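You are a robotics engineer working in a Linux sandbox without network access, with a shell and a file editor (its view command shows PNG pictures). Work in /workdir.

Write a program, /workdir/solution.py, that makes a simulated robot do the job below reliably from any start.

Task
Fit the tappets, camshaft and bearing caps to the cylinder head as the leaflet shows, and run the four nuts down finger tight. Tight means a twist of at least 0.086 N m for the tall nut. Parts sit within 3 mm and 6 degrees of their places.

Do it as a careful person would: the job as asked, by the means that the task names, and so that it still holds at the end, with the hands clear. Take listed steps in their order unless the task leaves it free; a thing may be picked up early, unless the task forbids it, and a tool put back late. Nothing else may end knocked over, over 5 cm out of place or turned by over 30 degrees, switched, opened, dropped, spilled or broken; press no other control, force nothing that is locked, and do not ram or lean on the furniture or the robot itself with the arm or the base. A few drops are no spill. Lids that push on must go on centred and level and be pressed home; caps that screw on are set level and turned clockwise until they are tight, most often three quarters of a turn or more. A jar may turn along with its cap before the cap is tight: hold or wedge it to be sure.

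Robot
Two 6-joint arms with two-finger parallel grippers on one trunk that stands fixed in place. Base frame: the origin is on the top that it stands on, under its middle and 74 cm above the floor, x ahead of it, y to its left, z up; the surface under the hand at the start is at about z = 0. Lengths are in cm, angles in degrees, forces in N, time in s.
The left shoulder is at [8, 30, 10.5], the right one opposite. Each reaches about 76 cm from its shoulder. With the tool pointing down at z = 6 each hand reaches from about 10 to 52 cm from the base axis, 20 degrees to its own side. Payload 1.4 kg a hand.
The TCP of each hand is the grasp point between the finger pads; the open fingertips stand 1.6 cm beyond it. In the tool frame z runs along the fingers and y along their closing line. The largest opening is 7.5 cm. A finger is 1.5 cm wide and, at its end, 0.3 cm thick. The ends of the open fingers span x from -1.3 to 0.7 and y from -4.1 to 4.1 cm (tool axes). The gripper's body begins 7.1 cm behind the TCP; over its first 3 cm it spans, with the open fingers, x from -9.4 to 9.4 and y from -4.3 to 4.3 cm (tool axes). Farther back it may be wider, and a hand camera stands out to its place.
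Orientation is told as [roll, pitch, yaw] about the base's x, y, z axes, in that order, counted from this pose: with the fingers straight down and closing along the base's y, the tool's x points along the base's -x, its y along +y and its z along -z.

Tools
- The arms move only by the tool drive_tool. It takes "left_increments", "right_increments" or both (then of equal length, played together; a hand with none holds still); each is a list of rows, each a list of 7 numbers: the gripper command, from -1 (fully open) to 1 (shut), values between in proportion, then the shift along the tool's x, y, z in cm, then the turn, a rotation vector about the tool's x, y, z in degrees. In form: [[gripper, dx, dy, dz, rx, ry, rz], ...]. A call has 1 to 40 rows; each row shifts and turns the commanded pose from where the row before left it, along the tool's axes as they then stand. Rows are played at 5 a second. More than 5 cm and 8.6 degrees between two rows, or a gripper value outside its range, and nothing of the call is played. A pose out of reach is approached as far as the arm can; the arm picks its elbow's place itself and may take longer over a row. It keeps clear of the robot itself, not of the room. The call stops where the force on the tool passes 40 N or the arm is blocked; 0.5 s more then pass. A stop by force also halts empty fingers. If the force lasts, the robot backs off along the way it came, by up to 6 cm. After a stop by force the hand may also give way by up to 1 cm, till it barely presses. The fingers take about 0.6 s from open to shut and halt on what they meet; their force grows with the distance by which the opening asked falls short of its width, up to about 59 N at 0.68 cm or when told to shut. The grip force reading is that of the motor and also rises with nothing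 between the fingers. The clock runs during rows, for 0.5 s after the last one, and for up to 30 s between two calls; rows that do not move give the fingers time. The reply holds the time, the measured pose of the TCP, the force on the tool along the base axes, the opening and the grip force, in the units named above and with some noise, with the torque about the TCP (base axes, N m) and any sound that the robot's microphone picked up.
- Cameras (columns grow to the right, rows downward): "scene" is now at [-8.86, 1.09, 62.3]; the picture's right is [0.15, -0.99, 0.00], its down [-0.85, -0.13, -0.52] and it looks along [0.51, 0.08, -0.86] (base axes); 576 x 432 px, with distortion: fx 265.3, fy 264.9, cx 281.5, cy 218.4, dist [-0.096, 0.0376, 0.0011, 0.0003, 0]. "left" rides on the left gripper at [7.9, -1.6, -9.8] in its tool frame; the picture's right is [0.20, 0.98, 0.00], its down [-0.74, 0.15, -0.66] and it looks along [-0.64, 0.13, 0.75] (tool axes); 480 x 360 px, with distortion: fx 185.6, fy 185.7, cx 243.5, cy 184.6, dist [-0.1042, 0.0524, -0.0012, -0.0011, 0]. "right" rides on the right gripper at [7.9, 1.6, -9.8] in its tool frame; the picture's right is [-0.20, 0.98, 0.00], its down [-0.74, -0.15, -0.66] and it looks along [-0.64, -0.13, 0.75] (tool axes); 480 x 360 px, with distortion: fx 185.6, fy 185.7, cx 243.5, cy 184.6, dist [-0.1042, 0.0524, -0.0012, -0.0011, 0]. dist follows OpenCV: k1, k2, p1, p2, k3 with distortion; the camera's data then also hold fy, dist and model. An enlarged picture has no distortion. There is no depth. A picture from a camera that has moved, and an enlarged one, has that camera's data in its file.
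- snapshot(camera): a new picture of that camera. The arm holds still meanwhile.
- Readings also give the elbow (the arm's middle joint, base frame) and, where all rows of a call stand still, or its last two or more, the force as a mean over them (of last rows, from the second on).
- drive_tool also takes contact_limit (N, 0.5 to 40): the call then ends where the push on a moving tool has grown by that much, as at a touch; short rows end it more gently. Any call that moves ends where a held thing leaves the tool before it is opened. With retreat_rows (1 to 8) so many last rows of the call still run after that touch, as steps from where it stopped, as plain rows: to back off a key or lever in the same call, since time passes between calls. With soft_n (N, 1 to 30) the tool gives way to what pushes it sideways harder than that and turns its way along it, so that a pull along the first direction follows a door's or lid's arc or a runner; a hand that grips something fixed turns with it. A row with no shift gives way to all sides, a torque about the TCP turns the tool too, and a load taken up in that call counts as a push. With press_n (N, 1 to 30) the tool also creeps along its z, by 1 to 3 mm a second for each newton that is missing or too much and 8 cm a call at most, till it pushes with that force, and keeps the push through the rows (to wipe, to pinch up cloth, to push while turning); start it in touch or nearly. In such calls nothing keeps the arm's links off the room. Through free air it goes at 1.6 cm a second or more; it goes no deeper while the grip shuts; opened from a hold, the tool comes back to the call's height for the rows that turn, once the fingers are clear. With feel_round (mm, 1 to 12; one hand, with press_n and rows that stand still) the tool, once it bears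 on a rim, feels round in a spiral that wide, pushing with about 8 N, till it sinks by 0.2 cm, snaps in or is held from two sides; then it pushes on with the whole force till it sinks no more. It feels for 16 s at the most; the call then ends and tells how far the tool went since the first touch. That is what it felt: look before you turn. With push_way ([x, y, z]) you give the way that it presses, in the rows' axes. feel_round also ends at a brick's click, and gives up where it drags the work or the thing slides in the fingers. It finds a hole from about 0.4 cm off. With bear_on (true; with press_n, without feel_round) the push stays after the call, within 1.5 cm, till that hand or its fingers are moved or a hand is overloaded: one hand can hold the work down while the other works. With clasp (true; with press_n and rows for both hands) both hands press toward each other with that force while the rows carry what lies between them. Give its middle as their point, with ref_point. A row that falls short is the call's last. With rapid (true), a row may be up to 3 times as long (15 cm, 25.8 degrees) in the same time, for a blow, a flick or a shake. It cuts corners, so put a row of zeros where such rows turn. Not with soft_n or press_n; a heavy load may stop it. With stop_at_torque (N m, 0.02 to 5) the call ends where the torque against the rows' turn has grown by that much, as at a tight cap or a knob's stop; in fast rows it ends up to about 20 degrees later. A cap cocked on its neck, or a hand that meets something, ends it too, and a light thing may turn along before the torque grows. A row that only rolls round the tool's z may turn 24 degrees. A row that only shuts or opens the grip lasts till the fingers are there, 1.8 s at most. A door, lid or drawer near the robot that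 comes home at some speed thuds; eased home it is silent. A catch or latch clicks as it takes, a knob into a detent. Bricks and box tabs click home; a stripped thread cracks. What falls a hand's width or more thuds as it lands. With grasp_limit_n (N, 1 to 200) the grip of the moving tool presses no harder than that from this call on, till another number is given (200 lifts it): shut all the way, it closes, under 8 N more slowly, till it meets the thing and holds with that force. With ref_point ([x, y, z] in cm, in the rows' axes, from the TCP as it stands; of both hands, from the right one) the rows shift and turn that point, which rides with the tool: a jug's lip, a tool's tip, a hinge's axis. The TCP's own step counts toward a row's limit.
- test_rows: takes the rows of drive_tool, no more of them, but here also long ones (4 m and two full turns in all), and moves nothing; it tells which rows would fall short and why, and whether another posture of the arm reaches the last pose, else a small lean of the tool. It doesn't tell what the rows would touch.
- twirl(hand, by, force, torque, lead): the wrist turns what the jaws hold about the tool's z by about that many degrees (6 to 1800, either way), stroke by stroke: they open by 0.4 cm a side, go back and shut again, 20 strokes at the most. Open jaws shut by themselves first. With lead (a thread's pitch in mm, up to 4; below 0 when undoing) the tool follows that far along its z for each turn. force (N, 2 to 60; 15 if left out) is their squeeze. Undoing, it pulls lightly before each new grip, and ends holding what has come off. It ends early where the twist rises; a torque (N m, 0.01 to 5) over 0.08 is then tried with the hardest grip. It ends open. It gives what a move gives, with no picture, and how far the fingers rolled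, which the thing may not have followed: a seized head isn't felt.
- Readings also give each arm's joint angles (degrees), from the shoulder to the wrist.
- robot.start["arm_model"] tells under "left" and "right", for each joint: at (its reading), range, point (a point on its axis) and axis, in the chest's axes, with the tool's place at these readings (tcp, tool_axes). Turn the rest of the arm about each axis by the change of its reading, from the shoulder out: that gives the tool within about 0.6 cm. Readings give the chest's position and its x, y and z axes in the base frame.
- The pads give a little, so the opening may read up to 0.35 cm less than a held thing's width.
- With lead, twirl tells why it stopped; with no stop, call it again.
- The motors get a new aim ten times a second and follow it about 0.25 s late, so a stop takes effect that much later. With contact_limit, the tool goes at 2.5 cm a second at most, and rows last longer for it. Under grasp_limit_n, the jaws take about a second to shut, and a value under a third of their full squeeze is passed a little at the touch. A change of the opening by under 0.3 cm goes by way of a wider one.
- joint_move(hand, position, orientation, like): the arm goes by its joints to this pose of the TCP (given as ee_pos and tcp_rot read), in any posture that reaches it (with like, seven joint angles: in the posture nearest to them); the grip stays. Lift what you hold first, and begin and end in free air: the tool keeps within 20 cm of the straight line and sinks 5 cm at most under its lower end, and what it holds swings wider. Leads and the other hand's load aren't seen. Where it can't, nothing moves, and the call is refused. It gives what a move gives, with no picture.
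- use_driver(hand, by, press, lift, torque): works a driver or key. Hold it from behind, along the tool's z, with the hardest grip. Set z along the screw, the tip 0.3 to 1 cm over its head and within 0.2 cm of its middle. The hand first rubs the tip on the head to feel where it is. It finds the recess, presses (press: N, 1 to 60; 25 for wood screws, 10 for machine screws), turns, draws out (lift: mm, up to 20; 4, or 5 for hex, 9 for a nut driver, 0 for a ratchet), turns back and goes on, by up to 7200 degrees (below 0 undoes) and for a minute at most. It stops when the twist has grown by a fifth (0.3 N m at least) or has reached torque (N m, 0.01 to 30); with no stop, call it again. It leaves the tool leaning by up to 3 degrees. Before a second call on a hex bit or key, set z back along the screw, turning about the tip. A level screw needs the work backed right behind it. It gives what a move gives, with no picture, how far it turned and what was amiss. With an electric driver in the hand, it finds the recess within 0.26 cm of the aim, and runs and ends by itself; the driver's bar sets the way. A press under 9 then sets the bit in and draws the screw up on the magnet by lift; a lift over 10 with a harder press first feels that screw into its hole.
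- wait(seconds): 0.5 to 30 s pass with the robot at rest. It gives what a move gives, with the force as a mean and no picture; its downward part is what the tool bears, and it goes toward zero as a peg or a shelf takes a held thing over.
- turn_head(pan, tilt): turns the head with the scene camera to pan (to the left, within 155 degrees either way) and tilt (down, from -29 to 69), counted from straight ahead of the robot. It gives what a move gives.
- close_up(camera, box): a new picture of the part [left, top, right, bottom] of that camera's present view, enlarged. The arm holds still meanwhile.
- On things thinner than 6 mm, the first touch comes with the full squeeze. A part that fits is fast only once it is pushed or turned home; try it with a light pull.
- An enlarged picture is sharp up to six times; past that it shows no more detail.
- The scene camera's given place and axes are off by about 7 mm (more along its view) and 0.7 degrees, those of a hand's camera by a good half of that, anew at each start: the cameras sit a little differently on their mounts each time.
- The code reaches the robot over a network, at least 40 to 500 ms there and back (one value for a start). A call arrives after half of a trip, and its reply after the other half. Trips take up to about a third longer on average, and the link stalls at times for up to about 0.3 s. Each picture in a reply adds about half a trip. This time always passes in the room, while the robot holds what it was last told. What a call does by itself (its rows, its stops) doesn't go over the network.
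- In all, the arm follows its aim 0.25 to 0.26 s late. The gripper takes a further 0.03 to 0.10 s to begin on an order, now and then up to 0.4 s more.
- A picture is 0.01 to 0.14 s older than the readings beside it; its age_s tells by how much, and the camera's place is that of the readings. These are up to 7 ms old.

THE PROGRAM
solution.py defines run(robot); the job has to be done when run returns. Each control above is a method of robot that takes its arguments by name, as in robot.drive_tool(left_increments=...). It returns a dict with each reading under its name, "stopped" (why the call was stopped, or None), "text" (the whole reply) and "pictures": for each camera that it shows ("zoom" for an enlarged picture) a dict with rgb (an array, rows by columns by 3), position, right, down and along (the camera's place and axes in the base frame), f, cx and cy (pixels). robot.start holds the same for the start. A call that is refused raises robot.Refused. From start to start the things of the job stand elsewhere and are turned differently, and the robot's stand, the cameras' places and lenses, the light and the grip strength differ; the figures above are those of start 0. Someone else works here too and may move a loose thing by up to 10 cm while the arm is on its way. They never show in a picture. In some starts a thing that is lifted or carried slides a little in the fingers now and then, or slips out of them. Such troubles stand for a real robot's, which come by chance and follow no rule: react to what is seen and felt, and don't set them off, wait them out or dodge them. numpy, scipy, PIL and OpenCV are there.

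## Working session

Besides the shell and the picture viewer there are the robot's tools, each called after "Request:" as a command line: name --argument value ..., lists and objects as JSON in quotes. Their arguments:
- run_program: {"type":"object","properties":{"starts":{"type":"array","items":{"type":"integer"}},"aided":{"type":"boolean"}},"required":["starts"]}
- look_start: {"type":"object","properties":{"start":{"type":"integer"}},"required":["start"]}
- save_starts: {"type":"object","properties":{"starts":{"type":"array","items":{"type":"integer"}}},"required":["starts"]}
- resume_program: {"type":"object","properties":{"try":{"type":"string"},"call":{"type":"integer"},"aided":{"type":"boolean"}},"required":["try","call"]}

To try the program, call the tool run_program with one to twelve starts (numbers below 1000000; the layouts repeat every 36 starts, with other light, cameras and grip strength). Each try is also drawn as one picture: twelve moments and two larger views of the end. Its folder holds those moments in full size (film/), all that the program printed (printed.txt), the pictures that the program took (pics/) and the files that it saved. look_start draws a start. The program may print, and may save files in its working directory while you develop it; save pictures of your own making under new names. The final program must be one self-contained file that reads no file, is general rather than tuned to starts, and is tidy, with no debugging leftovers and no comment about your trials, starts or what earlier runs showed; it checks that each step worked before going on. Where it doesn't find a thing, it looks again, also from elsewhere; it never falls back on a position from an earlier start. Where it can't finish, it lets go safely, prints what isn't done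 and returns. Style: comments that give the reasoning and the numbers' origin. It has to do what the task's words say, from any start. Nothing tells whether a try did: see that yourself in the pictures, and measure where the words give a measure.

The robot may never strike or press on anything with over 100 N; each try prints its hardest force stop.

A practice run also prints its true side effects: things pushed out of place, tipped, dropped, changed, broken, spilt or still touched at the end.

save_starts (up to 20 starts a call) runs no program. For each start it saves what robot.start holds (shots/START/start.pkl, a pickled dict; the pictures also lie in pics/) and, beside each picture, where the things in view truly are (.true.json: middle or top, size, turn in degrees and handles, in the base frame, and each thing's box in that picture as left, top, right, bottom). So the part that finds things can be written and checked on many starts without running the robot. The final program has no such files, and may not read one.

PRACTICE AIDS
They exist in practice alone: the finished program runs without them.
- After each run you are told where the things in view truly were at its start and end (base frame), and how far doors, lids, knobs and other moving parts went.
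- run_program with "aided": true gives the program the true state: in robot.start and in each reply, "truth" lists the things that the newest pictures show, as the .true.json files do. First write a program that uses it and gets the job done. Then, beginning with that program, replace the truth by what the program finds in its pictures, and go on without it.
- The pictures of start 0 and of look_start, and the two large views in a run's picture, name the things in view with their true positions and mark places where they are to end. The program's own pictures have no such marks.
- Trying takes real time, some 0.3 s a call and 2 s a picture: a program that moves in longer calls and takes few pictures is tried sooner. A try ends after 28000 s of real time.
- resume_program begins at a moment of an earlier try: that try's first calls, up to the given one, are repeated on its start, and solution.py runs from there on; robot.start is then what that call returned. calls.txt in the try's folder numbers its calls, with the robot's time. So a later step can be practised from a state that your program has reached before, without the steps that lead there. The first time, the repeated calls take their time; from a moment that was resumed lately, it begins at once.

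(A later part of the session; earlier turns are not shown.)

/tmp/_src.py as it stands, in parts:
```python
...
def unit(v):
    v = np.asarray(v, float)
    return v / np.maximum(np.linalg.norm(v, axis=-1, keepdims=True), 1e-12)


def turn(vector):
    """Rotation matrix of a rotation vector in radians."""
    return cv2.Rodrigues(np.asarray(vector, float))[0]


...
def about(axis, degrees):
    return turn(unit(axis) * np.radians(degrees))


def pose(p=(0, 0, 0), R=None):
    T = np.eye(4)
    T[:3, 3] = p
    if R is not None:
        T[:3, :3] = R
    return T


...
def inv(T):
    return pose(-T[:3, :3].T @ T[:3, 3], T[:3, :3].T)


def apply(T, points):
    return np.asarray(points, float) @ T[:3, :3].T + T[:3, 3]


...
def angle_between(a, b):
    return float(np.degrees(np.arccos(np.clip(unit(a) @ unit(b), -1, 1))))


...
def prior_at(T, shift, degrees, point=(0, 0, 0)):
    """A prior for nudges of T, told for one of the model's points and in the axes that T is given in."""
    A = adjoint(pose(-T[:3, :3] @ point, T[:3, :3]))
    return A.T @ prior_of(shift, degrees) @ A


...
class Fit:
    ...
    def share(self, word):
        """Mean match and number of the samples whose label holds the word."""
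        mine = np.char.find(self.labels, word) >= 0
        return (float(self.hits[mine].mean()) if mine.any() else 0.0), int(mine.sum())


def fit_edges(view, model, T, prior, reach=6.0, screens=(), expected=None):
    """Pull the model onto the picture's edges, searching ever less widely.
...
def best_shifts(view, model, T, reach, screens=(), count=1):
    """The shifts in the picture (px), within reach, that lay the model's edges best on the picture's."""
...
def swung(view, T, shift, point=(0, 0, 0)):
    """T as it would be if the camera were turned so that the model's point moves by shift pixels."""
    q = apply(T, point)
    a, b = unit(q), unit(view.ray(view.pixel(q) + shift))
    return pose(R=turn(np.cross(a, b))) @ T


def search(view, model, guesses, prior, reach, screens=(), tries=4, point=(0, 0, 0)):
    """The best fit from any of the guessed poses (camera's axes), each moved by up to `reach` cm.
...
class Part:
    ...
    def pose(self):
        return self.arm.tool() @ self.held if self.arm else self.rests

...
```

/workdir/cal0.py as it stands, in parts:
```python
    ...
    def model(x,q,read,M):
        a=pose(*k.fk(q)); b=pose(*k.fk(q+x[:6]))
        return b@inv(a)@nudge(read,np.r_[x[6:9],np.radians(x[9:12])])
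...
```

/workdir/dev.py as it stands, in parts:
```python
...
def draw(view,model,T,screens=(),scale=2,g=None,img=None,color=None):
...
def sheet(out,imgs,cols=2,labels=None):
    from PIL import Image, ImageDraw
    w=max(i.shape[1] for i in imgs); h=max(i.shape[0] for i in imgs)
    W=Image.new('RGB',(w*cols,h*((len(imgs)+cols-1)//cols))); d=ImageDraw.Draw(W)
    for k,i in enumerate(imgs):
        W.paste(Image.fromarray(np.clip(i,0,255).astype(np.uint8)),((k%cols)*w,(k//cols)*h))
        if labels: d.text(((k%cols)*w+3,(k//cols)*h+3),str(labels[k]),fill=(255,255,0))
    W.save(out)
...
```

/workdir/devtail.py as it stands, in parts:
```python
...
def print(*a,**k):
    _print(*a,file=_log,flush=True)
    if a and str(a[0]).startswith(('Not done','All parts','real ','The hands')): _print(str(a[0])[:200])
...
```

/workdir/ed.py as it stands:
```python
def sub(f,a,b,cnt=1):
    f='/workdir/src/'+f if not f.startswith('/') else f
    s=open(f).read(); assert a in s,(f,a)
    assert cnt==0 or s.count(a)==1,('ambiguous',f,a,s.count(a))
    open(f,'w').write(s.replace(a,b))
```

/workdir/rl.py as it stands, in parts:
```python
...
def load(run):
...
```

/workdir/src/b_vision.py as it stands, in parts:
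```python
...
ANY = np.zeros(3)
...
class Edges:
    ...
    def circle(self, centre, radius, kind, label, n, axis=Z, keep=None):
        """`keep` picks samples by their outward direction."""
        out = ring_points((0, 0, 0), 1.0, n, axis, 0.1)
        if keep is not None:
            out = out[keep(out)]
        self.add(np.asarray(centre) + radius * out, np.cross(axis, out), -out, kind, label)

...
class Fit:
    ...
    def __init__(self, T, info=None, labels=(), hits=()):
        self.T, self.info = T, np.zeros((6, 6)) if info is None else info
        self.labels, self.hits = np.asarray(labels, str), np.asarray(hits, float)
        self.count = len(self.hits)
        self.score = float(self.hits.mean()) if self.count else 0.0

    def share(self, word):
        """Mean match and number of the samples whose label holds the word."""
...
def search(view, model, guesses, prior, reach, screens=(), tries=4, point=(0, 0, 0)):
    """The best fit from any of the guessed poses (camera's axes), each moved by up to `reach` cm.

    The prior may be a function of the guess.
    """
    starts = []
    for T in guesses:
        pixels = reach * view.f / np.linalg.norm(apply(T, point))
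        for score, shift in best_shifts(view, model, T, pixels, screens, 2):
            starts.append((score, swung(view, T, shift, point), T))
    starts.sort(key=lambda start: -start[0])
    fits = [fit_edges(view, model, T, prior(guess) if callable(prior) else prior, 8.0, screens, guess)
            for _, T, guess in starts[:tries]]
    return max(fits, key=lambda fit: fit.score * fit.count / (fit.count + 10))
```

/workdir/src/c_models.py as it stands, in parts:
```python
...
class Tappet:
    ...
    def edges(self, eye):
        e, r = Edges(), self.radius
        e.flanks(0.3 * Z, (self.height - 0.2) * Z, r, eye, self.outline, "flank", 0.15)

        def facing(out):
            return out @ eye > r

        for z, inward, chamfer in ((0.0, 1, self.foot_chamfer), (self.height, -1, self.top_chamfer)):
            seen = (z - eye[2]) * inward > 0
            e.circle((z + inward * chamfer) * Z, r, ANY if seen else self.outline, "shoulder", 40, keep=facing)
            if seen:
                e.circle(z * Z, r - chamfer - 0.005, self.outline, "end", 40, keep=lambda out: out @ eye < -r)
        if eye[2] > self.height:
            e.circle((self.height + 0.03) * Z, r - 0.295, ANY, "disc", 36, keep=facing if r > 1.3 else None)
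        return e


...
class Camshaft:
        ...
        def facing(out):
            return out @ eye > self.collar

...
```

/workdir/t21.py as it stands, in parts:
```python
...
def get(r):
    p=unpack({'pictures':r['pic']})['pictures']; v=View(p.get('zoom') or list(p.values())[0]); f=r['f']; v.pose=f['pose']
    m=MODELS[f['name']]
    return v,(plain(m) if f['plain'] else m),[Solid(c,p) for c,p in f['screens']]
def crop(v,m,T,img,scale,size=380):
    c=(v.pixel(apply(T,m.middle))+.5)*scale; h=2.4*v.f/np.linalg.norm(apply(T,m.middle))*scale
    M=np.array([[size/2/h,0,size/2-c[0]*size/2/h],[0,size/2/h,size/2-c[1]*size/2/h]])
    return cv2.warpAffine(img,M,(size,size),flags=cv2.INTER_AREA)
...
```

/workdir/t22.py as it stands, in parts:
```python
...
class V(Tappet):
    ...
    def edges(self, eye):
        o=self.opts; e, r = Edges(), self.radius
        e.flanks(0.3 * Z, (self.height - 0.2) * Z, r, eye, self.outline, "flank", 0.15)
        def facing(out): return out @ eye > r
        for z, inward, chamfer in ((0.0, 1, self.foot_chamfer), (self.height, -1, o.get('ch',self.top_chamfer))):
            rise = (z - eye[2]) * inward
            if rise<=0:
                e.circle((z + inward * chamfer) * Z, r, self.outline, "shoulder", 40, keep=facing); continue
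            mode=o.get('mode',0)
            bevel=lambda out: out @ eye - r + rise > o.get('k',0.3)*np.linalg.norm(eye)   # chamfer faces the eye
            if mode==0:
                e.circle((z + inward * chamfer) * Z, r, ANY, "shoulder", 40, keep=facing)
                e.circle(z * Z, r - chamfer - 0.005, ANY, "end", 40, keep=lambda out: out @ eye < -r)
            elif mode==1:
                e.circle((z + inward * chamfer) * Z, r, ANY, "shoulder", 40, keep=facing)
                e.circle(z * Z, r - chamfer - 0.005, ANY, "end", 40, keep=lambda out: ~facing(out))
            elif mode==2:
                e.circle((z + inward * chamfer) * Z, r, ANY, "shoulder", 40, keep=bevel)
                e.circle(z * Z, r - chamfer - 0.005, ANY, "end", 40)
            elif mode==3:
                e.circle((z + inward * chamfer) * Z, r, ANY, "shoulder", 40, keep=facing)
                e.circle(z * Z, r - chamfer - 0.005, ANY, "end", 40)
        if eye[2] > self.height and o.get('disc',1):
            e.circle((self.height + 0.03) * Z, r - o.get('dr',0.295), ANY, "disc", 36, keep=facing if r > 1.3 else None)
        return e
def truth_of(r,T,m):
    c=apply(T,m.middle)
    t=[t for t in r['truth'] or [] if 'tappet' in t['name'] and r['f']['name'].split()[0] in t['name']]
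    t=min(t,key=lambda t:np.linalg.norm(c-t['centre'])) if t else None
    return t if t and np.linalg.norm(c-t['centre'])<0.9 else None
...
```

```bash
cd /workdir && cat > t23.py <<'EOF'
from t22 import *
name=sys.argv[1]+' tappet'; lo,hi=int(sys.argv[2]),int(sys.argv[3])
R=[r for r in rows if r['f']['name']==name and r['cam']!='scene' and lo<=r['ang']<hi and r['f']['score']>0.45 and r['f']['note']=='held']
R=R[::max(1,len(R)//6)][:6]
m=V(name,1.45 if 'large' in name else 1.2); m.opts=eval(sys.argv[4])
imgs,labels=[],[]
for r in R:
    v,_,s=get(r); T0=r['f']['T']
    fit=fit_edges(v,m,T0,prior_at(v.pose@T0,0.4,5,m.middle),8,s); T=fit.T
    t=truth_of(r,v.pose@T,m)
    imgs.append(crop(v,m,T,draw(v,m,T,s,3,G),3,600)); labels.append('%s %d %.2f tilt %.0f true %s px/cm %.0f'%(r['run'][5:],r['f']['n'],fit.score,angle_between((v.pose@T)[:3,2],Z),t and t['tilt'],v.f/np.linalg.norm(T[:3,3])))
sheet('v/a.png',imgs,3,labels)
EOF
python3 t23.py large 0 30 "{'mode':2}"
```

```text
(no output)
```

View /workdir/v/a.png

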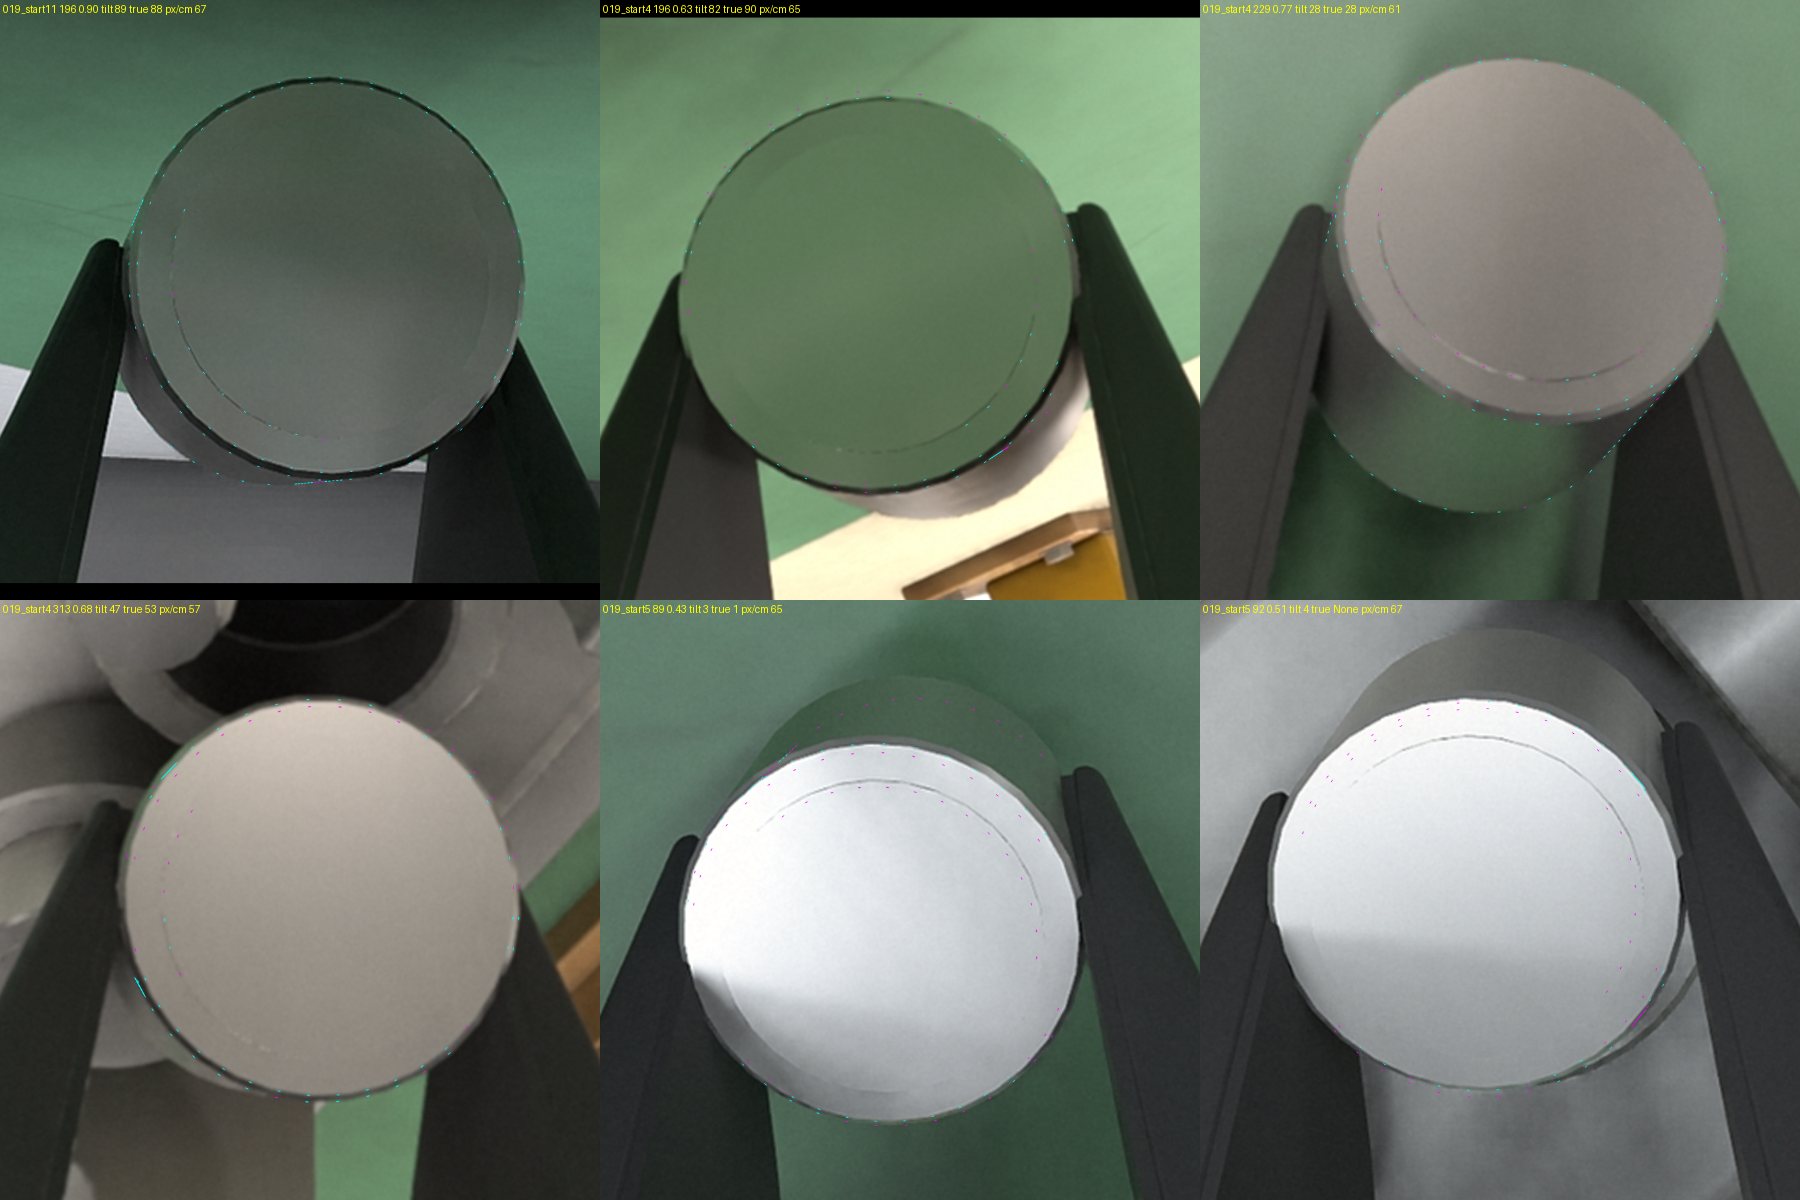

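```bash
cd /workdir && cat > t24.py <<'EOF'
from t22 import *
cv2.setNumThreads(1)
rng=np.random.default_rng(0); out=[]
for r in rows:
    f=r['f']
    if r['cam']=='scene' or f['score']<0.4: continue
    v,m0,s=get(r); T=v.pose@f['T']; t=truth_of(r,T,m0)
    if t is None or abs(angle_between(T[:3,2],Z)-t['tilt'])>20: continue
    if 30<=r['ang']<60 and rng.random()>0.25 and f['score']>0.7: continue
    m=V(m0.name,m0.radius); m.opts={'mode':3}
    best=None
    for k in range(14):
        ax=T[:3,2]; d=angle_between(ax,Z)
        R=turn(unit(np.cross(Z,ax))*np.radians(t['tilt']-d)) if d>0.01 else np.eye(3)
        c=apply(T,m.middle) if k%2 else np.array(t['centre'])
        ray=unit(c-v.pose[:3,3])
        g=pose(c+ray*rng.normal(0,0.2),turn(rng.normal(0,np.radians(2)*(k>1),3))@R@T[:3,:3])@pose(-m.middle)
        g=inv(v.pose)@g
        sh=best_shifts(v,m,g,0.4*v.f/np.linalg.norm(g[:3,3]),s)[0][1]
        fit=fit_edges(v,m,swung(v,g,sh,m.middle),prior_at(v.pose@g,0.4,2,m.middle),4,s)
        if abs(angle_between((v.pose@fit.T)[:3,2],Z)-t['tilt'])<2.5 and (best is None or fit.score>best.score): best=fit
    if best is not None and best.score>0.45: out.append(dict(r,best=best.T,bs=best.score,t=t))
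pickle.dump(out,open('/tmp/tap2.pkl','wb'))
for name in ('large','small'):
  for lo,hi in ((0,30),(30,60),(60,120),(120,180)):
    o=[r['bs'] for r in out if name in r['f']['name'] and lo<=r['ang']<hi]
    if o: print(name,lo,len(o),np.percentile(o,[0,10,50,90]))
EOF
time python3 t24.py
```

```text
large 0 35 [0.72 0.75 0.81 0.88]
large 30 49 [0.65 0.68 0.82 0.89]
large 60 37 [0.47 0.55 0.75 0.87]
large 120 3 [0.64 0.64 0.67 0.69]
small 0 19 [0.81 0.88 0.95 0.98]
small 30 31 [0.69 0.74 0.87 0.94]
small 60 34 [0.63 0.65 0.78 0.87]
real	1m11.911s
user	1m11.661s
sys	0m0.264s
```

```bash
cd /workdir && cat > t25.py <<'EOF'
from t22 import *
cv2.setNumThreads(1)
R=pickle.load(open('/tmp/tap2.pkl','rb'))
def merit(f): return f.score*f.count/(f.count+10)
def polish(v,m,fit,prior,s,expected,n):
    for _ in range(n):
        c=apply(fit.T,m.middle); start=fit
        tries=[pose(k*c)@fit.T for k in (-0.025,0.025)]
        for ax in (X,Y):
            for a in (-5,5): tries.append(pose(c-unit(c)*1.0,about(ax,a))@pose(unit(c)*1.0-c)@fit.T)
        fit=max([fit]+[fit_edges(v,m,T,prior,3.0,s,expected) for T in tries],key=merit)
        if merit(fit)<merit(start)+0.02: break
    return fit
for mode,pol in eval(sys.argv[1]):
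    rng=np.random.default_rng(1); out=[]; t0=time.time()
    for r in R:
        if 'large' not in r['f']['name'] and sys.argv[2]=='large': continue
        if 'small' not in r['f']['name'] and sys.argv[2]=='small': continue
        v,m0,s=get(r); m=V(m0.name,m0.radius); m.opts={'mode':mode}; B=r['best']
        for k in range(2):
            c=apply(B,m.middle)
            g=pose(c+rng.normal(0,0.13,3),turn(rng.normal(0,np.radians(2),3)))@pose(-c)@B
            prior=prior_at(g,0.4,4,m.middle)
            fit=search(v,m,[g],prior,0.5,s,3,m.middle)
            if pol: fit=polish(v,m,fit,prior,s,g,pol)
            d=inv(B)@fit.T
            out.append((r['ang'],fit.score,np.linalg.norm(d[:2,3]),angle_between(d[:3,2],Z),np.linalg.norm(d[:3,3])))
    out=np.array(out); print(mode,pol,'%.0f ms'%((time.time()-t0)/len(out)*1000))
    for lo,hi in ((0,30),(30,60),(60,120),(120,180)):
        o=out[(out[:,0]>=lo)&(out[:,0]<hi)]
        if len(o): print('   %3d n %3d score'%(lo,len(o)),np.percentile(o[:,1],[0,10,50]),'foot',np.percentile(o[:,2],[50,90,100]),'tilt',np.percentile(o[:,3],[50,90,100]))
EOF
python3 t25.py "[(0,0),(1,0),(3,0),(2,0),(0,2),(1,2),(3,2),(2,2)]" large > /tmp/o1 & python3 t25.py "[(0,0),(1,0),(3,0),(3,2),(2,2)]" small > /tmp/o2; wait; cat /tmp/o1 /tmp/o2
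```

```text
0 0 41 ms
     0 n  70 score [0.   0.63 0.76] foot [0.02 0.26 0.41] tilt [1.74 4.28 7.33]
    30 n  98 score [0.55 0.65 0.82] foot [0.01 0.05 0.24] tilt [0.18 1.47 3.61]
    60 n  74 score [0.4  0.54 0.75] foot [0.03 0.19 0.37] tilt [0.85 3.12 6.58]
   120 n   6 score [0.67 0.69 0.81] foot [0.   0.12 0.14] tilt [0.08 4.63 5.88]
1 0 43 ms
     0 n  70 score [0.54 0.59 0.73] foot [0.02 0.28 0.5 ] tilt [1.08 5.23 8.08]
    30 n  98 score [0.55 0.65 0.82] foot [0.01 0.04 0.19] tilt [0.17 1.66 3.62]
    60 n  74 score [0.4  0.52 0.75] foot [0.03 0.17 0.37] tilt [0.88 3.04 6.39]
   120 n   6 score [0.64 0.66 0.78] foot [0.   0.12 0.13] tilt [0.09 4.64 5.9 ]
3 0 44 ms
     0 n  70 score [0.6  0.69 0.8 ] foot [0.01 0.15 0.34] tilt [0.15 3.03 7.34]
    30 n  98 score [0.5  0.66 0.81] foot [0.   0.02 0.2 ] tilt [0.09 0.34 2.43]
    60 n  74 score [0.42 0.52 0.66] foot [0.04 0.26 0.58] tilt [1.28 3.45 6.22]
   120 n   6 score [0.51 0.55 0.65] foot [0.   0.12 0.14] tilt [0.07 4.61 5.87]
2 0 47 ms
     0 n  70 score [0.5  0.64 0.78] foot [0.01 0.18 0.41] tilt [0.2  3.39 7.47]
    30 n  98 score [0.5  0.66 0.81] foot [0.01 0.02 0.23] tilt [0.09 0.28 2.96]
    60 n  74 score [0.43 0.52 0.68] foot [0.04 0.25 0.49] tilt [1.25 3.53 6.38]
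   120 n   6 score [0.52 0.54 0.61] foot [0.   0.13 0.15] tilt [0.09 4.69 5.98]
0 2 97 ms
     0 n  70 score [0.   0.73 0.82] foot [0.01 0.26 0.6 ] tilt [0.25 5.07 9.47]
    30 n  98 score [0.6  0.67 0.82] foot [0.01 0.03 0.2 ] tilt [0.15 0.51 2.66]
    60 n  74 score [0.45 0.62 0.78] foot [0.02 0.13 0.5 ] tilt [0.35 3.34 7.26]
   120 n   6 score [0.72 0.72 0.82] foot [0.   0.11 0.12] tilt [0.08 3.59 4.07]
1 2 103 ms
     0 n  70 score [0.65 0.72 0.8 ] foot [0.01 0.21 0.57] tilt [ 0.23  4.27 12.09]
    30 n  98 score [0.58 0.66 0.82] foot [0.01 0.03 0.19] tilt [0.15 0.62 2.71]
    60 n  74 score [0.43 0.57 0.79] foot [0.02 0.15 0.33] tilt [0.45 3.43 7.3 ]
   120 n   6 score [0.68 0.68 0.78] foot [0.   0.11 0.12] tilt [0.08 3.59 4.06]
3 2 107 ms
     0 n  70 score [0.7  0.75 0.82] foot [0.   0.09 0.35] tilt [0.11 1.91 7.42]
    30 n  98 score [0.63 0.67 0.82] foot [0.   0.02 0.15] tilt [0.08 0.22 0.94]
    60 n  74 score [0.5  0.54 0.69] foot [0.04 0.26 0.59] tilt [1.1  3.71 6.59]
   120 n   6 score [0.55 0.57 0.65] foot [0.   0.11 0.12] tilt [0.08 3.59 4.05]
2 2 113 ms
     0 n  70 score [0.64 0.68 0.79] foot [0.01 0.11 0.41] tilt [0.14 1.49 7.2 ]
    30 n  98 score [0.64 0.67 0.81] foot [0.01 0.02 0.19] tilt [0.09 0.23 1.89]
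    60 n  74 score [0.44 0.55 0.69] foot [0.05 0.25 0.5 ] tilt [1.12 3.57 6.13]
   120 n   6 score [0.53 0.55 0.63] foot [0.03 0.13 0.15] tilt [0.59 4.49 5.77]
0 0 47 ms
     0 n  38 score [0.68 0.86 0.94] foot [0.   0.14 0.34] tilt [0.14 3.13 7.12]
    30 n  62 score [0.66 0.72 0.87] foot [0.   0.02 0.13] tilt [0.11 0.24 2.33]
    60 n  68 score [0.55 0.67 0.8 ] foot [0.02 0.34 0.51] tilt [0.22 2.61 3.43]
1 0 47 ms
     0 n  38 score [0.69 0.8  0.94] foot [0.   0.15 0.31] tilt [0.12 3.31 6.37]
    30 n  62 score [0.66 0.73 0.86] foot [0.   0.02 0.13] tilt [0.1  0.27 2.33]
    60 n  68 score [0.52 0.68 0.79] foot [0.01 0.29 0.51] tilt [0.16 2.55 3.62]
3 0 50 ms
     0 n  38 score [0.68 0.84 0.94] foot [0.   0.13 0.3 ] tilt [0.07 2.74 6.36]
    30 n  62 score [0.51 0.71 0.85] foot [0.   0.02 0.13] tilt [0.06 0.21 6.61]
    60 n  68 score [0.49 0.59 0.77] foot [0.01 0.26 0.51] tilt [0.09 2.72 5.28]
3 2 111 ms
     0 n  38 score [0.77 0.88 0.95] foot [0.   0.13 0.41] tilt [0.08 2.81 8.54]
    30 n  62 score [0.52 0.72 0.86] foot [0.   0.02 0.05] tilt [0.07 0.17 6.33]
    60 n  68 score [0.49 0.64 0.78] foot [0.01 0.28 0.51] tilt [0.09 2.28 5.28]
2 2 113 ms
     0 n  38 score [0.8  0.89 0.94] foot [0.   0.06 0.24] tilt [0.07 1.33 5.32]
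    30 n  62 score [0.52 0.72 0.85] foot [0.   0.02 0.07] tilt [0.07 0.17 6.33]
    60 n  68 score [0.49 0.63 0.78] foot [0.01 0.24 0.51] tilt [0.09 2.27 5.37]
```

```bash
cd /workdir && python3 - <<'EOF'
from ed import sub
sub('src/c_models.py','''            seen = (z - eye[2]) * inward > 0
            e.circle((z + inward * chamfer) * Z, r, ANY if seen else self.outline, "shoulder", 40, keep=facing)
            if seen:
                e.circle(z * Z, r - chamfer - 0.005, self.outline, "end", 40, keep=lambda out: out @ eye < -r)
''','''            e.circle((z + inward * chamfer) * Z, r, ANY, "shoulder", 40, keep=facing)
            off_axis = angle_between(eye - z * Z, -inward * Z)
            if off_axis < 90:  # at a flat angle the near side of the end's rim merges with the shoulder
                e.circle(z * Z, r - chamfer - 0.005, ANY, "end", 40, keep=lambda out: (off_axis < 60) | ~facing(out))
''')
sub('src/c_models.py','''(self.height - 0.2) * Z, r, eye, self.outline, "flank", 0.15)''','''(self.height - 0.2) * Z, r, eye, ANY, "flank", 0.15)''')
sub('src/b_vision.py','''        self.score = float(self.hits.mean()) if self.count else 0.0
''','''        self.score = float(self.hits.mean()) if self.count else 0.0
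        self.merit = self.score * self.count / (self.count + 10)  # a few samples may match by chance
''')
sub('src/b_vision.py','''    return max(fits, key=lambda fit: fit.score * fit.count / (fit.count + 10))
''','''    return max(fits, key=lambda fit: fit.merit)


def polish(view, model, fit, prior, screens, expected):
    """Rims that lie close together can trap a fit: start it again a little nearer, farther and tilted."""
    for _ in range(2):
        middle, first = apply(fit.T, model.middle), fit
        front = middle - unit(middle)
        starts = [pose(share * middle) for share in (-0.025, 0.025)]
        starts += [pose(front, about(axis, 5)) @ pose(-front) for axis in (X, -X, Y, -Y)]
        fits = [fit_edges(view, model, start @ fit.T, prior, 3.0, screens, expected) for start in starts]
        fit = max([fit] + fits, key=lambda fit: fit.merit)
        if fit.merit < first.merit + 0.02:
            break
    return fit
''')
EOF
cat > t26.py <<'EOF'
from t21 import *
cv2.setNumThreads(1)
R=pickle.load(open('/tmp/tap2.pkl','rb')); out=[]; rng=np.random.default_rng(1)
for r in R:
    if sys.argv[1] not in r['f']['name']: continue
    v,m,s=get(r); B=r['best']; c=apply(B,m.middle); sc=[]
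    g0=pose(c+rng.normal(0,0.13,3),turn(rng.normal(0,np.radians(1),3)))@pose(-c)@B
    for F in (np.eye(4),pose(m.height*Z,about(Y,180))):
        g=g0@F; prior=prior_at(g,0.4,3,m.middle)
        fit=polish(v,m,search(v,m,[g],prior,0.5,s,3,m.middle),prior,s,g); sc.append(fit.merit)
    out.append((r['ang'],r['f']['note']=='held',*sc))
    if sc[0]-sc[1]<0.02: print(r['run'],r['f']['n'],r['f']['note'],'ang %.0f'%r['ang'],np.array(sc),r['t']['tilt'])
out=np.array(out)
for lo,hi in ((0,30),(30,60),(60,120),(120,180)):
    o=out[(out[:,0]>=lo)&(out[:,0]<hi)]
    if len(o): print('   %3d n %3d'%(lo,len(o)),np.percentile(o[:,2],[0,10,50]),'margin',np.percentile(o[:,2]-o[:,3],[0,10,25,50,90]))
EOF
python3 t26.py large > /tmp/o1 & python3 t26.py small > /tmp/o2; wait; cat /tmp/o1 /tmp/o2
```

```text
Traceback (most recent call last):
  File "<stdin>", line 2, in <module>
  File "/workdir/ed.py", line 3, in sub
    s=open(f).read(); assert a in s,(f,a)
      ~~~~^^^
FileNotFoundError: [Errno 2] No such file or directory: '/workdir/src/src/c_models.py'
Traceback (most recent call last):
  File "/workdir/t26.py", line 10, in <module>
    fit=polish(v,m,search(v,m,[g],prior,0.5,s,3,m.middle),prior,s,g); sc.append(fit.merit)
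        ^^^^^^
NameError: name 'polish' is not defined
Traceback (most recent call last):
  File "/workdir/t26.py", line 10, in <module>
    fit=polish(v,m,search(v,m,[g],prior,0.5,s,3,m.middle),prior,s,g); sc.append(fit.merit)
        ^^^^^^
NameError: name 'polish' is not defined
```

```bash
cd /workdir && cp -r src src_019 && python3 - <<'EOF'
from ed import sub
sub('c_models.py','''            seen = (z - eye[2]) * inward > 0
            e.circle((z + inward * chamfer) * Z, r, ANY if seen else self.outline, "shoulder", 40, keep=facing)
            if seen:
                e.circle(z * Z, r - chamfer - 0.005, self.outline, "end", 40, keep=lambda out: out @ eye < -r)
''','''            e.circle((z + inward * chamfer) * Z, r, ANY, "shoulder", 40, keep=facing)
            off_axis = angle_between(eye - z * Z, -inward * Z)
            if off_axis < 90:  # at a flat angle the near side of the end's rim merges with the shoulder
                e.circle(z * Z, r - chamfer - 0.005, ANY, "end", 40, keep=lambda out: (off_axis < 60) | ~facing(out))
''')
sub('c_models.py','''(self.height - 0.2) * Z, r, eye, self.outline, "flank", 0.15)''','''(self.height - 0.2) * Z, r, eye, ANY, "flank", 0.15)''')
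sub('b_vision.py','''        self.score = float(self.hits.mean()) if self.count else 0.0
''','''        self.score = float(self.hits.mean()) if self.count else 0.0
        self.merit = self.score * self.count / (self.count + 10)  # a few samples may match by chance
''')
sub('b_vision.py','''    return max(fits, key=lambda fit: fit.score * fit.count / (fit.count + 10))
''','''    return max(fits, key=lambda fit: fit.merit)


def polish(view, model, fit, prior, screens, expected):
    """Rims that lie close together can trap a fit: start it again a little nearer, farther and tilted."""
    for _ in range(2):
        middle, first = apply(fit.T, model.middle), fit
        front = middle - unit(middle)
        starts = [pose(share * middle) for share in (-0.025, 0.025)]
        starts += [pose(front, about(axis, 5)) @ pose(-front) for axis in (X, -X, Y, -Y)]
        fits = [fit_edges(view, model, start @ fit.T, prior, 3.0, screens, expected) for start in starts]
        fit = max([fit] + fits, key=lambda fit: fit.merit)
        if fit.merit < first.merit + 0.02:
            break
    return fit
''')
EOF
python3 t26.py large > /tmp/o1 & python3 t26.py small > /tmp/o2; wait; cat /tmp/o1 /tmp/o2
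```

```text
runs/015_start10 128 held ang 71 [0.75 0.73] 1
runs/019_start11 124 confirm ang 158 [0.57 0.55] 180
runs/019_start11 172  ang 101 [0.78 0.77] 180
runs/019_start11 176 held ang 96 [0.56 0.75] 179
runs/019_start11 178 held ang 96 [0.56 0.7 ] 91
runs/019_start11 185  ang 94 [0.78 0.78] 90
runs/019_start4 175 held ang 96 [0.61 0.59] 179
runs/019_start4 177 held ang 96 [0.61 0.72] 92
runs/019_start4 184  ang 100 [0.69 0.74] 90
runs/019_start4 221  ang 39 [0.58 0.59] 90
runs/019_start4 301 confirm ang 91 [0.66 0.66] 53
runs/019_start4 308  ang 15 [0.43 0.43] 53
runs/019_start5 203 held ang 95 [0.7  0.75] 88
runs/019_start5 211  ang 99 [0.73 0.76] 92
runs/019_start5 218  ang 90 [0.52 0.51] 92
runs/019_start6 132 held ang 95 [0.7 0.7] 90
runs/019_start6 140  ang 98 [0.69 0.82] 91
runs/019_start6 146  ang 101 [0.61 0.78] 91
runs/019_start6 148  ang 101 [0.54 0.62] 91
runs/019_start6 152 held ang 100 [0.47 0.53] 90
runs/019_start6 153 held ang 84 [0.59 0.64] 90
runs/019_start6 158 held ang 100 [0.53 0.67] 90
runs/019_start6 159 held ang 84 [0.52 0.56] 90
runs/019_start6 163 held ang 100 [0.58 0.68] 90
runs/019_start6 169  ang 94 [0.73 0.73] 91
runs/019_start6 175  ang 103 [0.71 0.78] 91
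runs/019_start6 177  ang 106 [0.67 0.8 ] 91
runs/019_start6 181 held ang 105 [0.4  0.43] 92
     0 n  35 [0.43 0.68 0.75] margin [0.01 0.11 0.13 0.15 0.26]
    30 n  49 [0.58 0.61 0.72] margin [-0.01  0.05  0.09  0.11  0.17]
    60 n  37 [0.4  0.52 0.69] margin [-0.19 -0.14 -0.07  0.    0.07]
   120 n   3 [0.57 0.58 0.61] margin [0.01 0.02 0.02 0.03 0.04]
runs/019_start4 383  ang 95 [0.7  0.72] 91
runs/019_start4 389 held ang 94 [0.55 0.61] 91
runs/019_start4 391 held ang 96 [0.46 0.63] 19
runs/019_start4 392 held ang 96 [0.54 0.67] 19
runs/019_start4 396 held ang 95 [0.53 0.63] 89
runs/019_start4 402  ang 91 [0.67 0.67] 90
runs/019_start4 407  ang 98 [0.71 0.71] 90
runs/019_start4 409  ang 100 [0.67 0.66] 90
runs/019_start4 483 held ang 64 [0.72 0.72] 1
     0 n  19 [0.76 0.8  0.87] margin [0.12 0.16 0.26 0.3  0.36]
    30 n  31 [0.63 0.68 0.8 ] margin [0.08 0.13 0.15 0.19 0.25]
    60 n  34 [0.46 0.58 0.72] margin [-0.17 -0.05  0.02  0.08  0.16]
```

```bash
cd /workdir && cat > t27.py <<'EOF'
from t21 import *
cv2.setNumThreads(1)
imgs,labels=[],[]; k=0
for r in rows:
    if r['cam']=='scene' or r['f']['score']<0.35: continue
    v,m,s=get(r); T=v.pose@r['f']['T']; c=apply(T,m.middle)
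    t=[t for t in r['truth'] or [] if 'tappet' in t['name'] and np.linalg.norm(c-t['centre'])<0.9 and t['tilt']>150]
    if not t: continue
    print(r['run'],r['f']['n'],r['f']['note'],'%.2f'%r['f']['score'],'ang %.0f'%r['ang'],t[0]['tilt'],t[0]['centre'],end=' ')
    B=r['f']['T']
    if T[2,2]>0: B=B@pose(m.height*Z,about(Y,180))
    for F in (np.eye(4),pose(m.height*Z,about(Y,180))):
        g=B@F; prior=prior_at(g,0.4,3,m.middle)
        fit=polish(v,m,search(v,m,[g],prior,0.5,s,3,m.middle),prior,s,g)
        print('%.2f'%fit.merit,[round(fit.share(w)[0],2) for w in ('flank','shoulder','end','disc')],'%.2f'%(np.linalg.norm(apply(fit.T,m.middle))-np.linalg.norm(apply(g,m.middle))),end=' ')
        if len(imgs)<12: imgs.append(crop(v,m,fit.T,draw(v,m,fit.T,s,3,G),3,450)); labels.append('%s %d %.2f'%(r['run'][5:],r['f']['n'],fit.merit))
    print()
sheet('v/a.png',imgs,4,labels)
EOF
python3 t27.py
```

```text
runs/019_start11 124 confirm 0.71 ang 158 180 [41.3, 2.5, 2.3] 0.52 [0.94, 0.59, 0.31, 0.0] 0.04 0.54 [0.96, 0.94, 0.41, 0.05] 0.50 
runs/019_start11 170  0.93 ang 112 180 [41.3, 2.5, 2.3] 0.78 [0.99, 0.86, 0.84, 0.0] 0.00 0.70 [1.0, 0.88, 0.96, 0.15] 0.03 
runs/019_start11 172  0.89 ang 101 180 [41.3, 2.5, 2.3] 0.77 [0.98, 0.8, 0.89, 0.0] -0.00 0.77 [0.99, 0.91, 0.95, 0.52] 0.02 
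runs/019_start11 176 held 0.68 ang 96 179 [41.1, 2.3, 5.1] 0.56 [0.0, 0.98, 0.15, 0.0] -0.00 0.74 [1.0, 0.84, 0.77, 0.92] -0.03 
runs/019_start4 169  0.80 ang 113 180 [43.0, 10.4, 1.3] 0.75 [0.79, 0.89, 0.81, 0.0] 0.03 0.66 [0.71, 0.91, 0.91, 0.14] -0.06 
runs/019_start4 171  0.83 ang 103 180 [43.0, 10.4, 1.3] 0.76 [0.85, 0.82, 0.9, 0.0] 0.06 0.73 [0.86, 0.88, 0.83, 0.47] -0.02 
runs/019_start4 175 held 0.85 ang 96 179 [42.7, 10.5, 4.3] 0.66 [0.92, 0.84, 0.0, 0.0] 0.00 0.74 [0.68, 0.78, 0.92, 0.98] -0.03 
runs/019_start5 224 held 0.88 ang 89 170 [33.2, -38.7, 4.6] 0.69 [0.0, 0.9, 0.0, 0.0] 0.00 0.68 [0.0, 0.9, 0.0, 0.0] 0.00 
runs/019_start5 230  0.78 ang 66 180 [33.1, -38.2, 1.3] 0.78 [0.84, 0.94, 0.81, 0.0] 0.10 0.71 [0.84, 0.95, 0.81, 0.22] 0.00 
runs/019_start5 234  0.84 ang 47 180 [33.1, -38.2, 1.3] 0.71 [0.93, 0.99, 0.48, 0.0] -0.04 0.67 [0.96, 0.99, 0.51, 0.27] 0.00 
runs/019_start5 236  0.80 ang 53 180 [33.1, -38.2, 1.3] 0.67 [0.83, 0.95, 0.45, 0.0] 0.01 0.65 [0.88, 0.96, 0.54, 0.2] -0.00 
runs/019_start5 240 held 0.70 ang 58 180 [33.0, -38.1, 4.6] 0.66 [0.68, 0.79, 0.78, 0.0] 0.08 0.61 [0.68, 0.82, 0.96, 0.22] -0.00 
runs/019_start5 242 held 0.69 ang 58 179 [31.1, -7.3, 10.8] 0.69 [0.0, 0.89, 0.79, 0.0] 0.07 0.59 [0.0, 0.87, 0.92, 0.18] 0.00 
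runs/019_start5 254  0.64 ang 47 180 [31.0, -7.1, 7.3] 0.50 [0.7, 0.64, 0.47, 0.0] -0.12 0.49 [0.67, 0.74, 0.57, 0.14] 0.04 
runs/019_start6 183 held 0.82 ang 105 151 [19.9, 42.3, 4.7] 0.81 [0.96, 0.89, 0.99, 0.86] -0.15 0.70 [1.0, 0.8, 0.87, 0.0] -0.01 
runs/019_start6 188  0.76 ang 64 180 [19.7, 40.9, 1.3] 0.82 [0.98, 0.97, 0.72, 0.0] 0.01 0.73 [0.94, 0.96, 0.9, 0.13] -0.05 
runs/019_start6 221  0.70 ang 28 180 [19.7, 40.9, 1.3] 0.54 [0.65, 0.76, 0.39, 0.0] -0.30 0.56 [0.81, 0.78, 0.46, 0.21] 0.02 
runs/019_start6 223  0.67 ang 32 180 [19.7, 40.9, 1.3] 0.56 [0.72, 0.87, 0.29, 0.0] -0.15 0.55 [0.76, 0.85, 0.41, 0.21] 0.04 
runs/019_start6 227 held 0.71 ang 35 179 [20.0, 41.0, 4.9] 0.57 [0.46, 0.9, 0.45, 0.0] -0.17 0.56 [0.59, 0.91, 0.56, 0.17] 0.00 
runs/019_start6 229 held 0.71 ang 35 179 [31.1, 12.8, 10.6] 0.58 [0.98, 0.92, 0.4, 0.0] -0.22 0.56 [0.96, 0.96, 0.49, 0.13] -0.08 
runs/019_start6 242  0.54 ang 28 180 [31.0, 12.7, 7.3] 0.50 [0.94, 0.45, 0.37, 0.0] -0.15 0.48 [0.89, 0.35, 0.56, 0.15] -0.01 
runs/019_start8 226 held 0.72 ang 28 161 [20.9, 33.1, 4.4] 0.53 [0.58, 0.96, 0.34, 0.0] -0.27 0.51 [1.0, 0.98, 0.43, 0.11] 0.00 
runs/019_start8 234  0.75 ang 11 180 [21.3, 33.5, 1.3] 0.62 [0.88, 0.94, 0.36, 0.0] -0.48 0.62 [0.73, 0.49, 0.98, 0.05] 0.37 
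runs/019_start8 239  0.79 ang 47 180 [21.3, 33.5, 1.3] 0.68 [0.91, 0.99, 0.39, 0.0] -0.06 0.63 [0.94, 0.99, 0.49, 0.08] 0.00 
runs/019_start8 241  0.79 ang 54 180 [21.3, 33.5, 1.3] 0.66 [0.8, 0.98, 0.45, 0.0] 0.03 0.66 [0.84, 0.98, 0.58, 0.26] 0.00 
runs/019_start8 245 held 0.74 ang 58 180 [20.9, 33.2, 4.5] 0.74 [0.66, 0.92, 0.84, 0.0] 0.10 0.64 [0.9, 0.9, 0.97, 0.21] 0.00 
runs/019_start8 247 held 0.74 ang 58 179 [30.8, -6.8, 10.4] 0.72 [0.91, 0.95, 0.71, 0.0] 0.06 0.65 [1.0, 0.96, 0.89, 0.2] -0.00 
runs/019_start8 258 held 0.73 ang 58 180 [30.8, -6.7, 10.4] 0.74 [0.82, 0.95, 0.78, 0.0] 0.07 0.64 [0.59, 0.96, 0.92, 0.18] 0.00 
runs/019_start8 271  0.59 ang 47 180 [31.0, -7.1, 7.3] 0.51 [0.71, 0.59, 0.42, 0.0] -0.07 0.48 [0.71, 0.57, 0.5, 0.13] 0.00 
```

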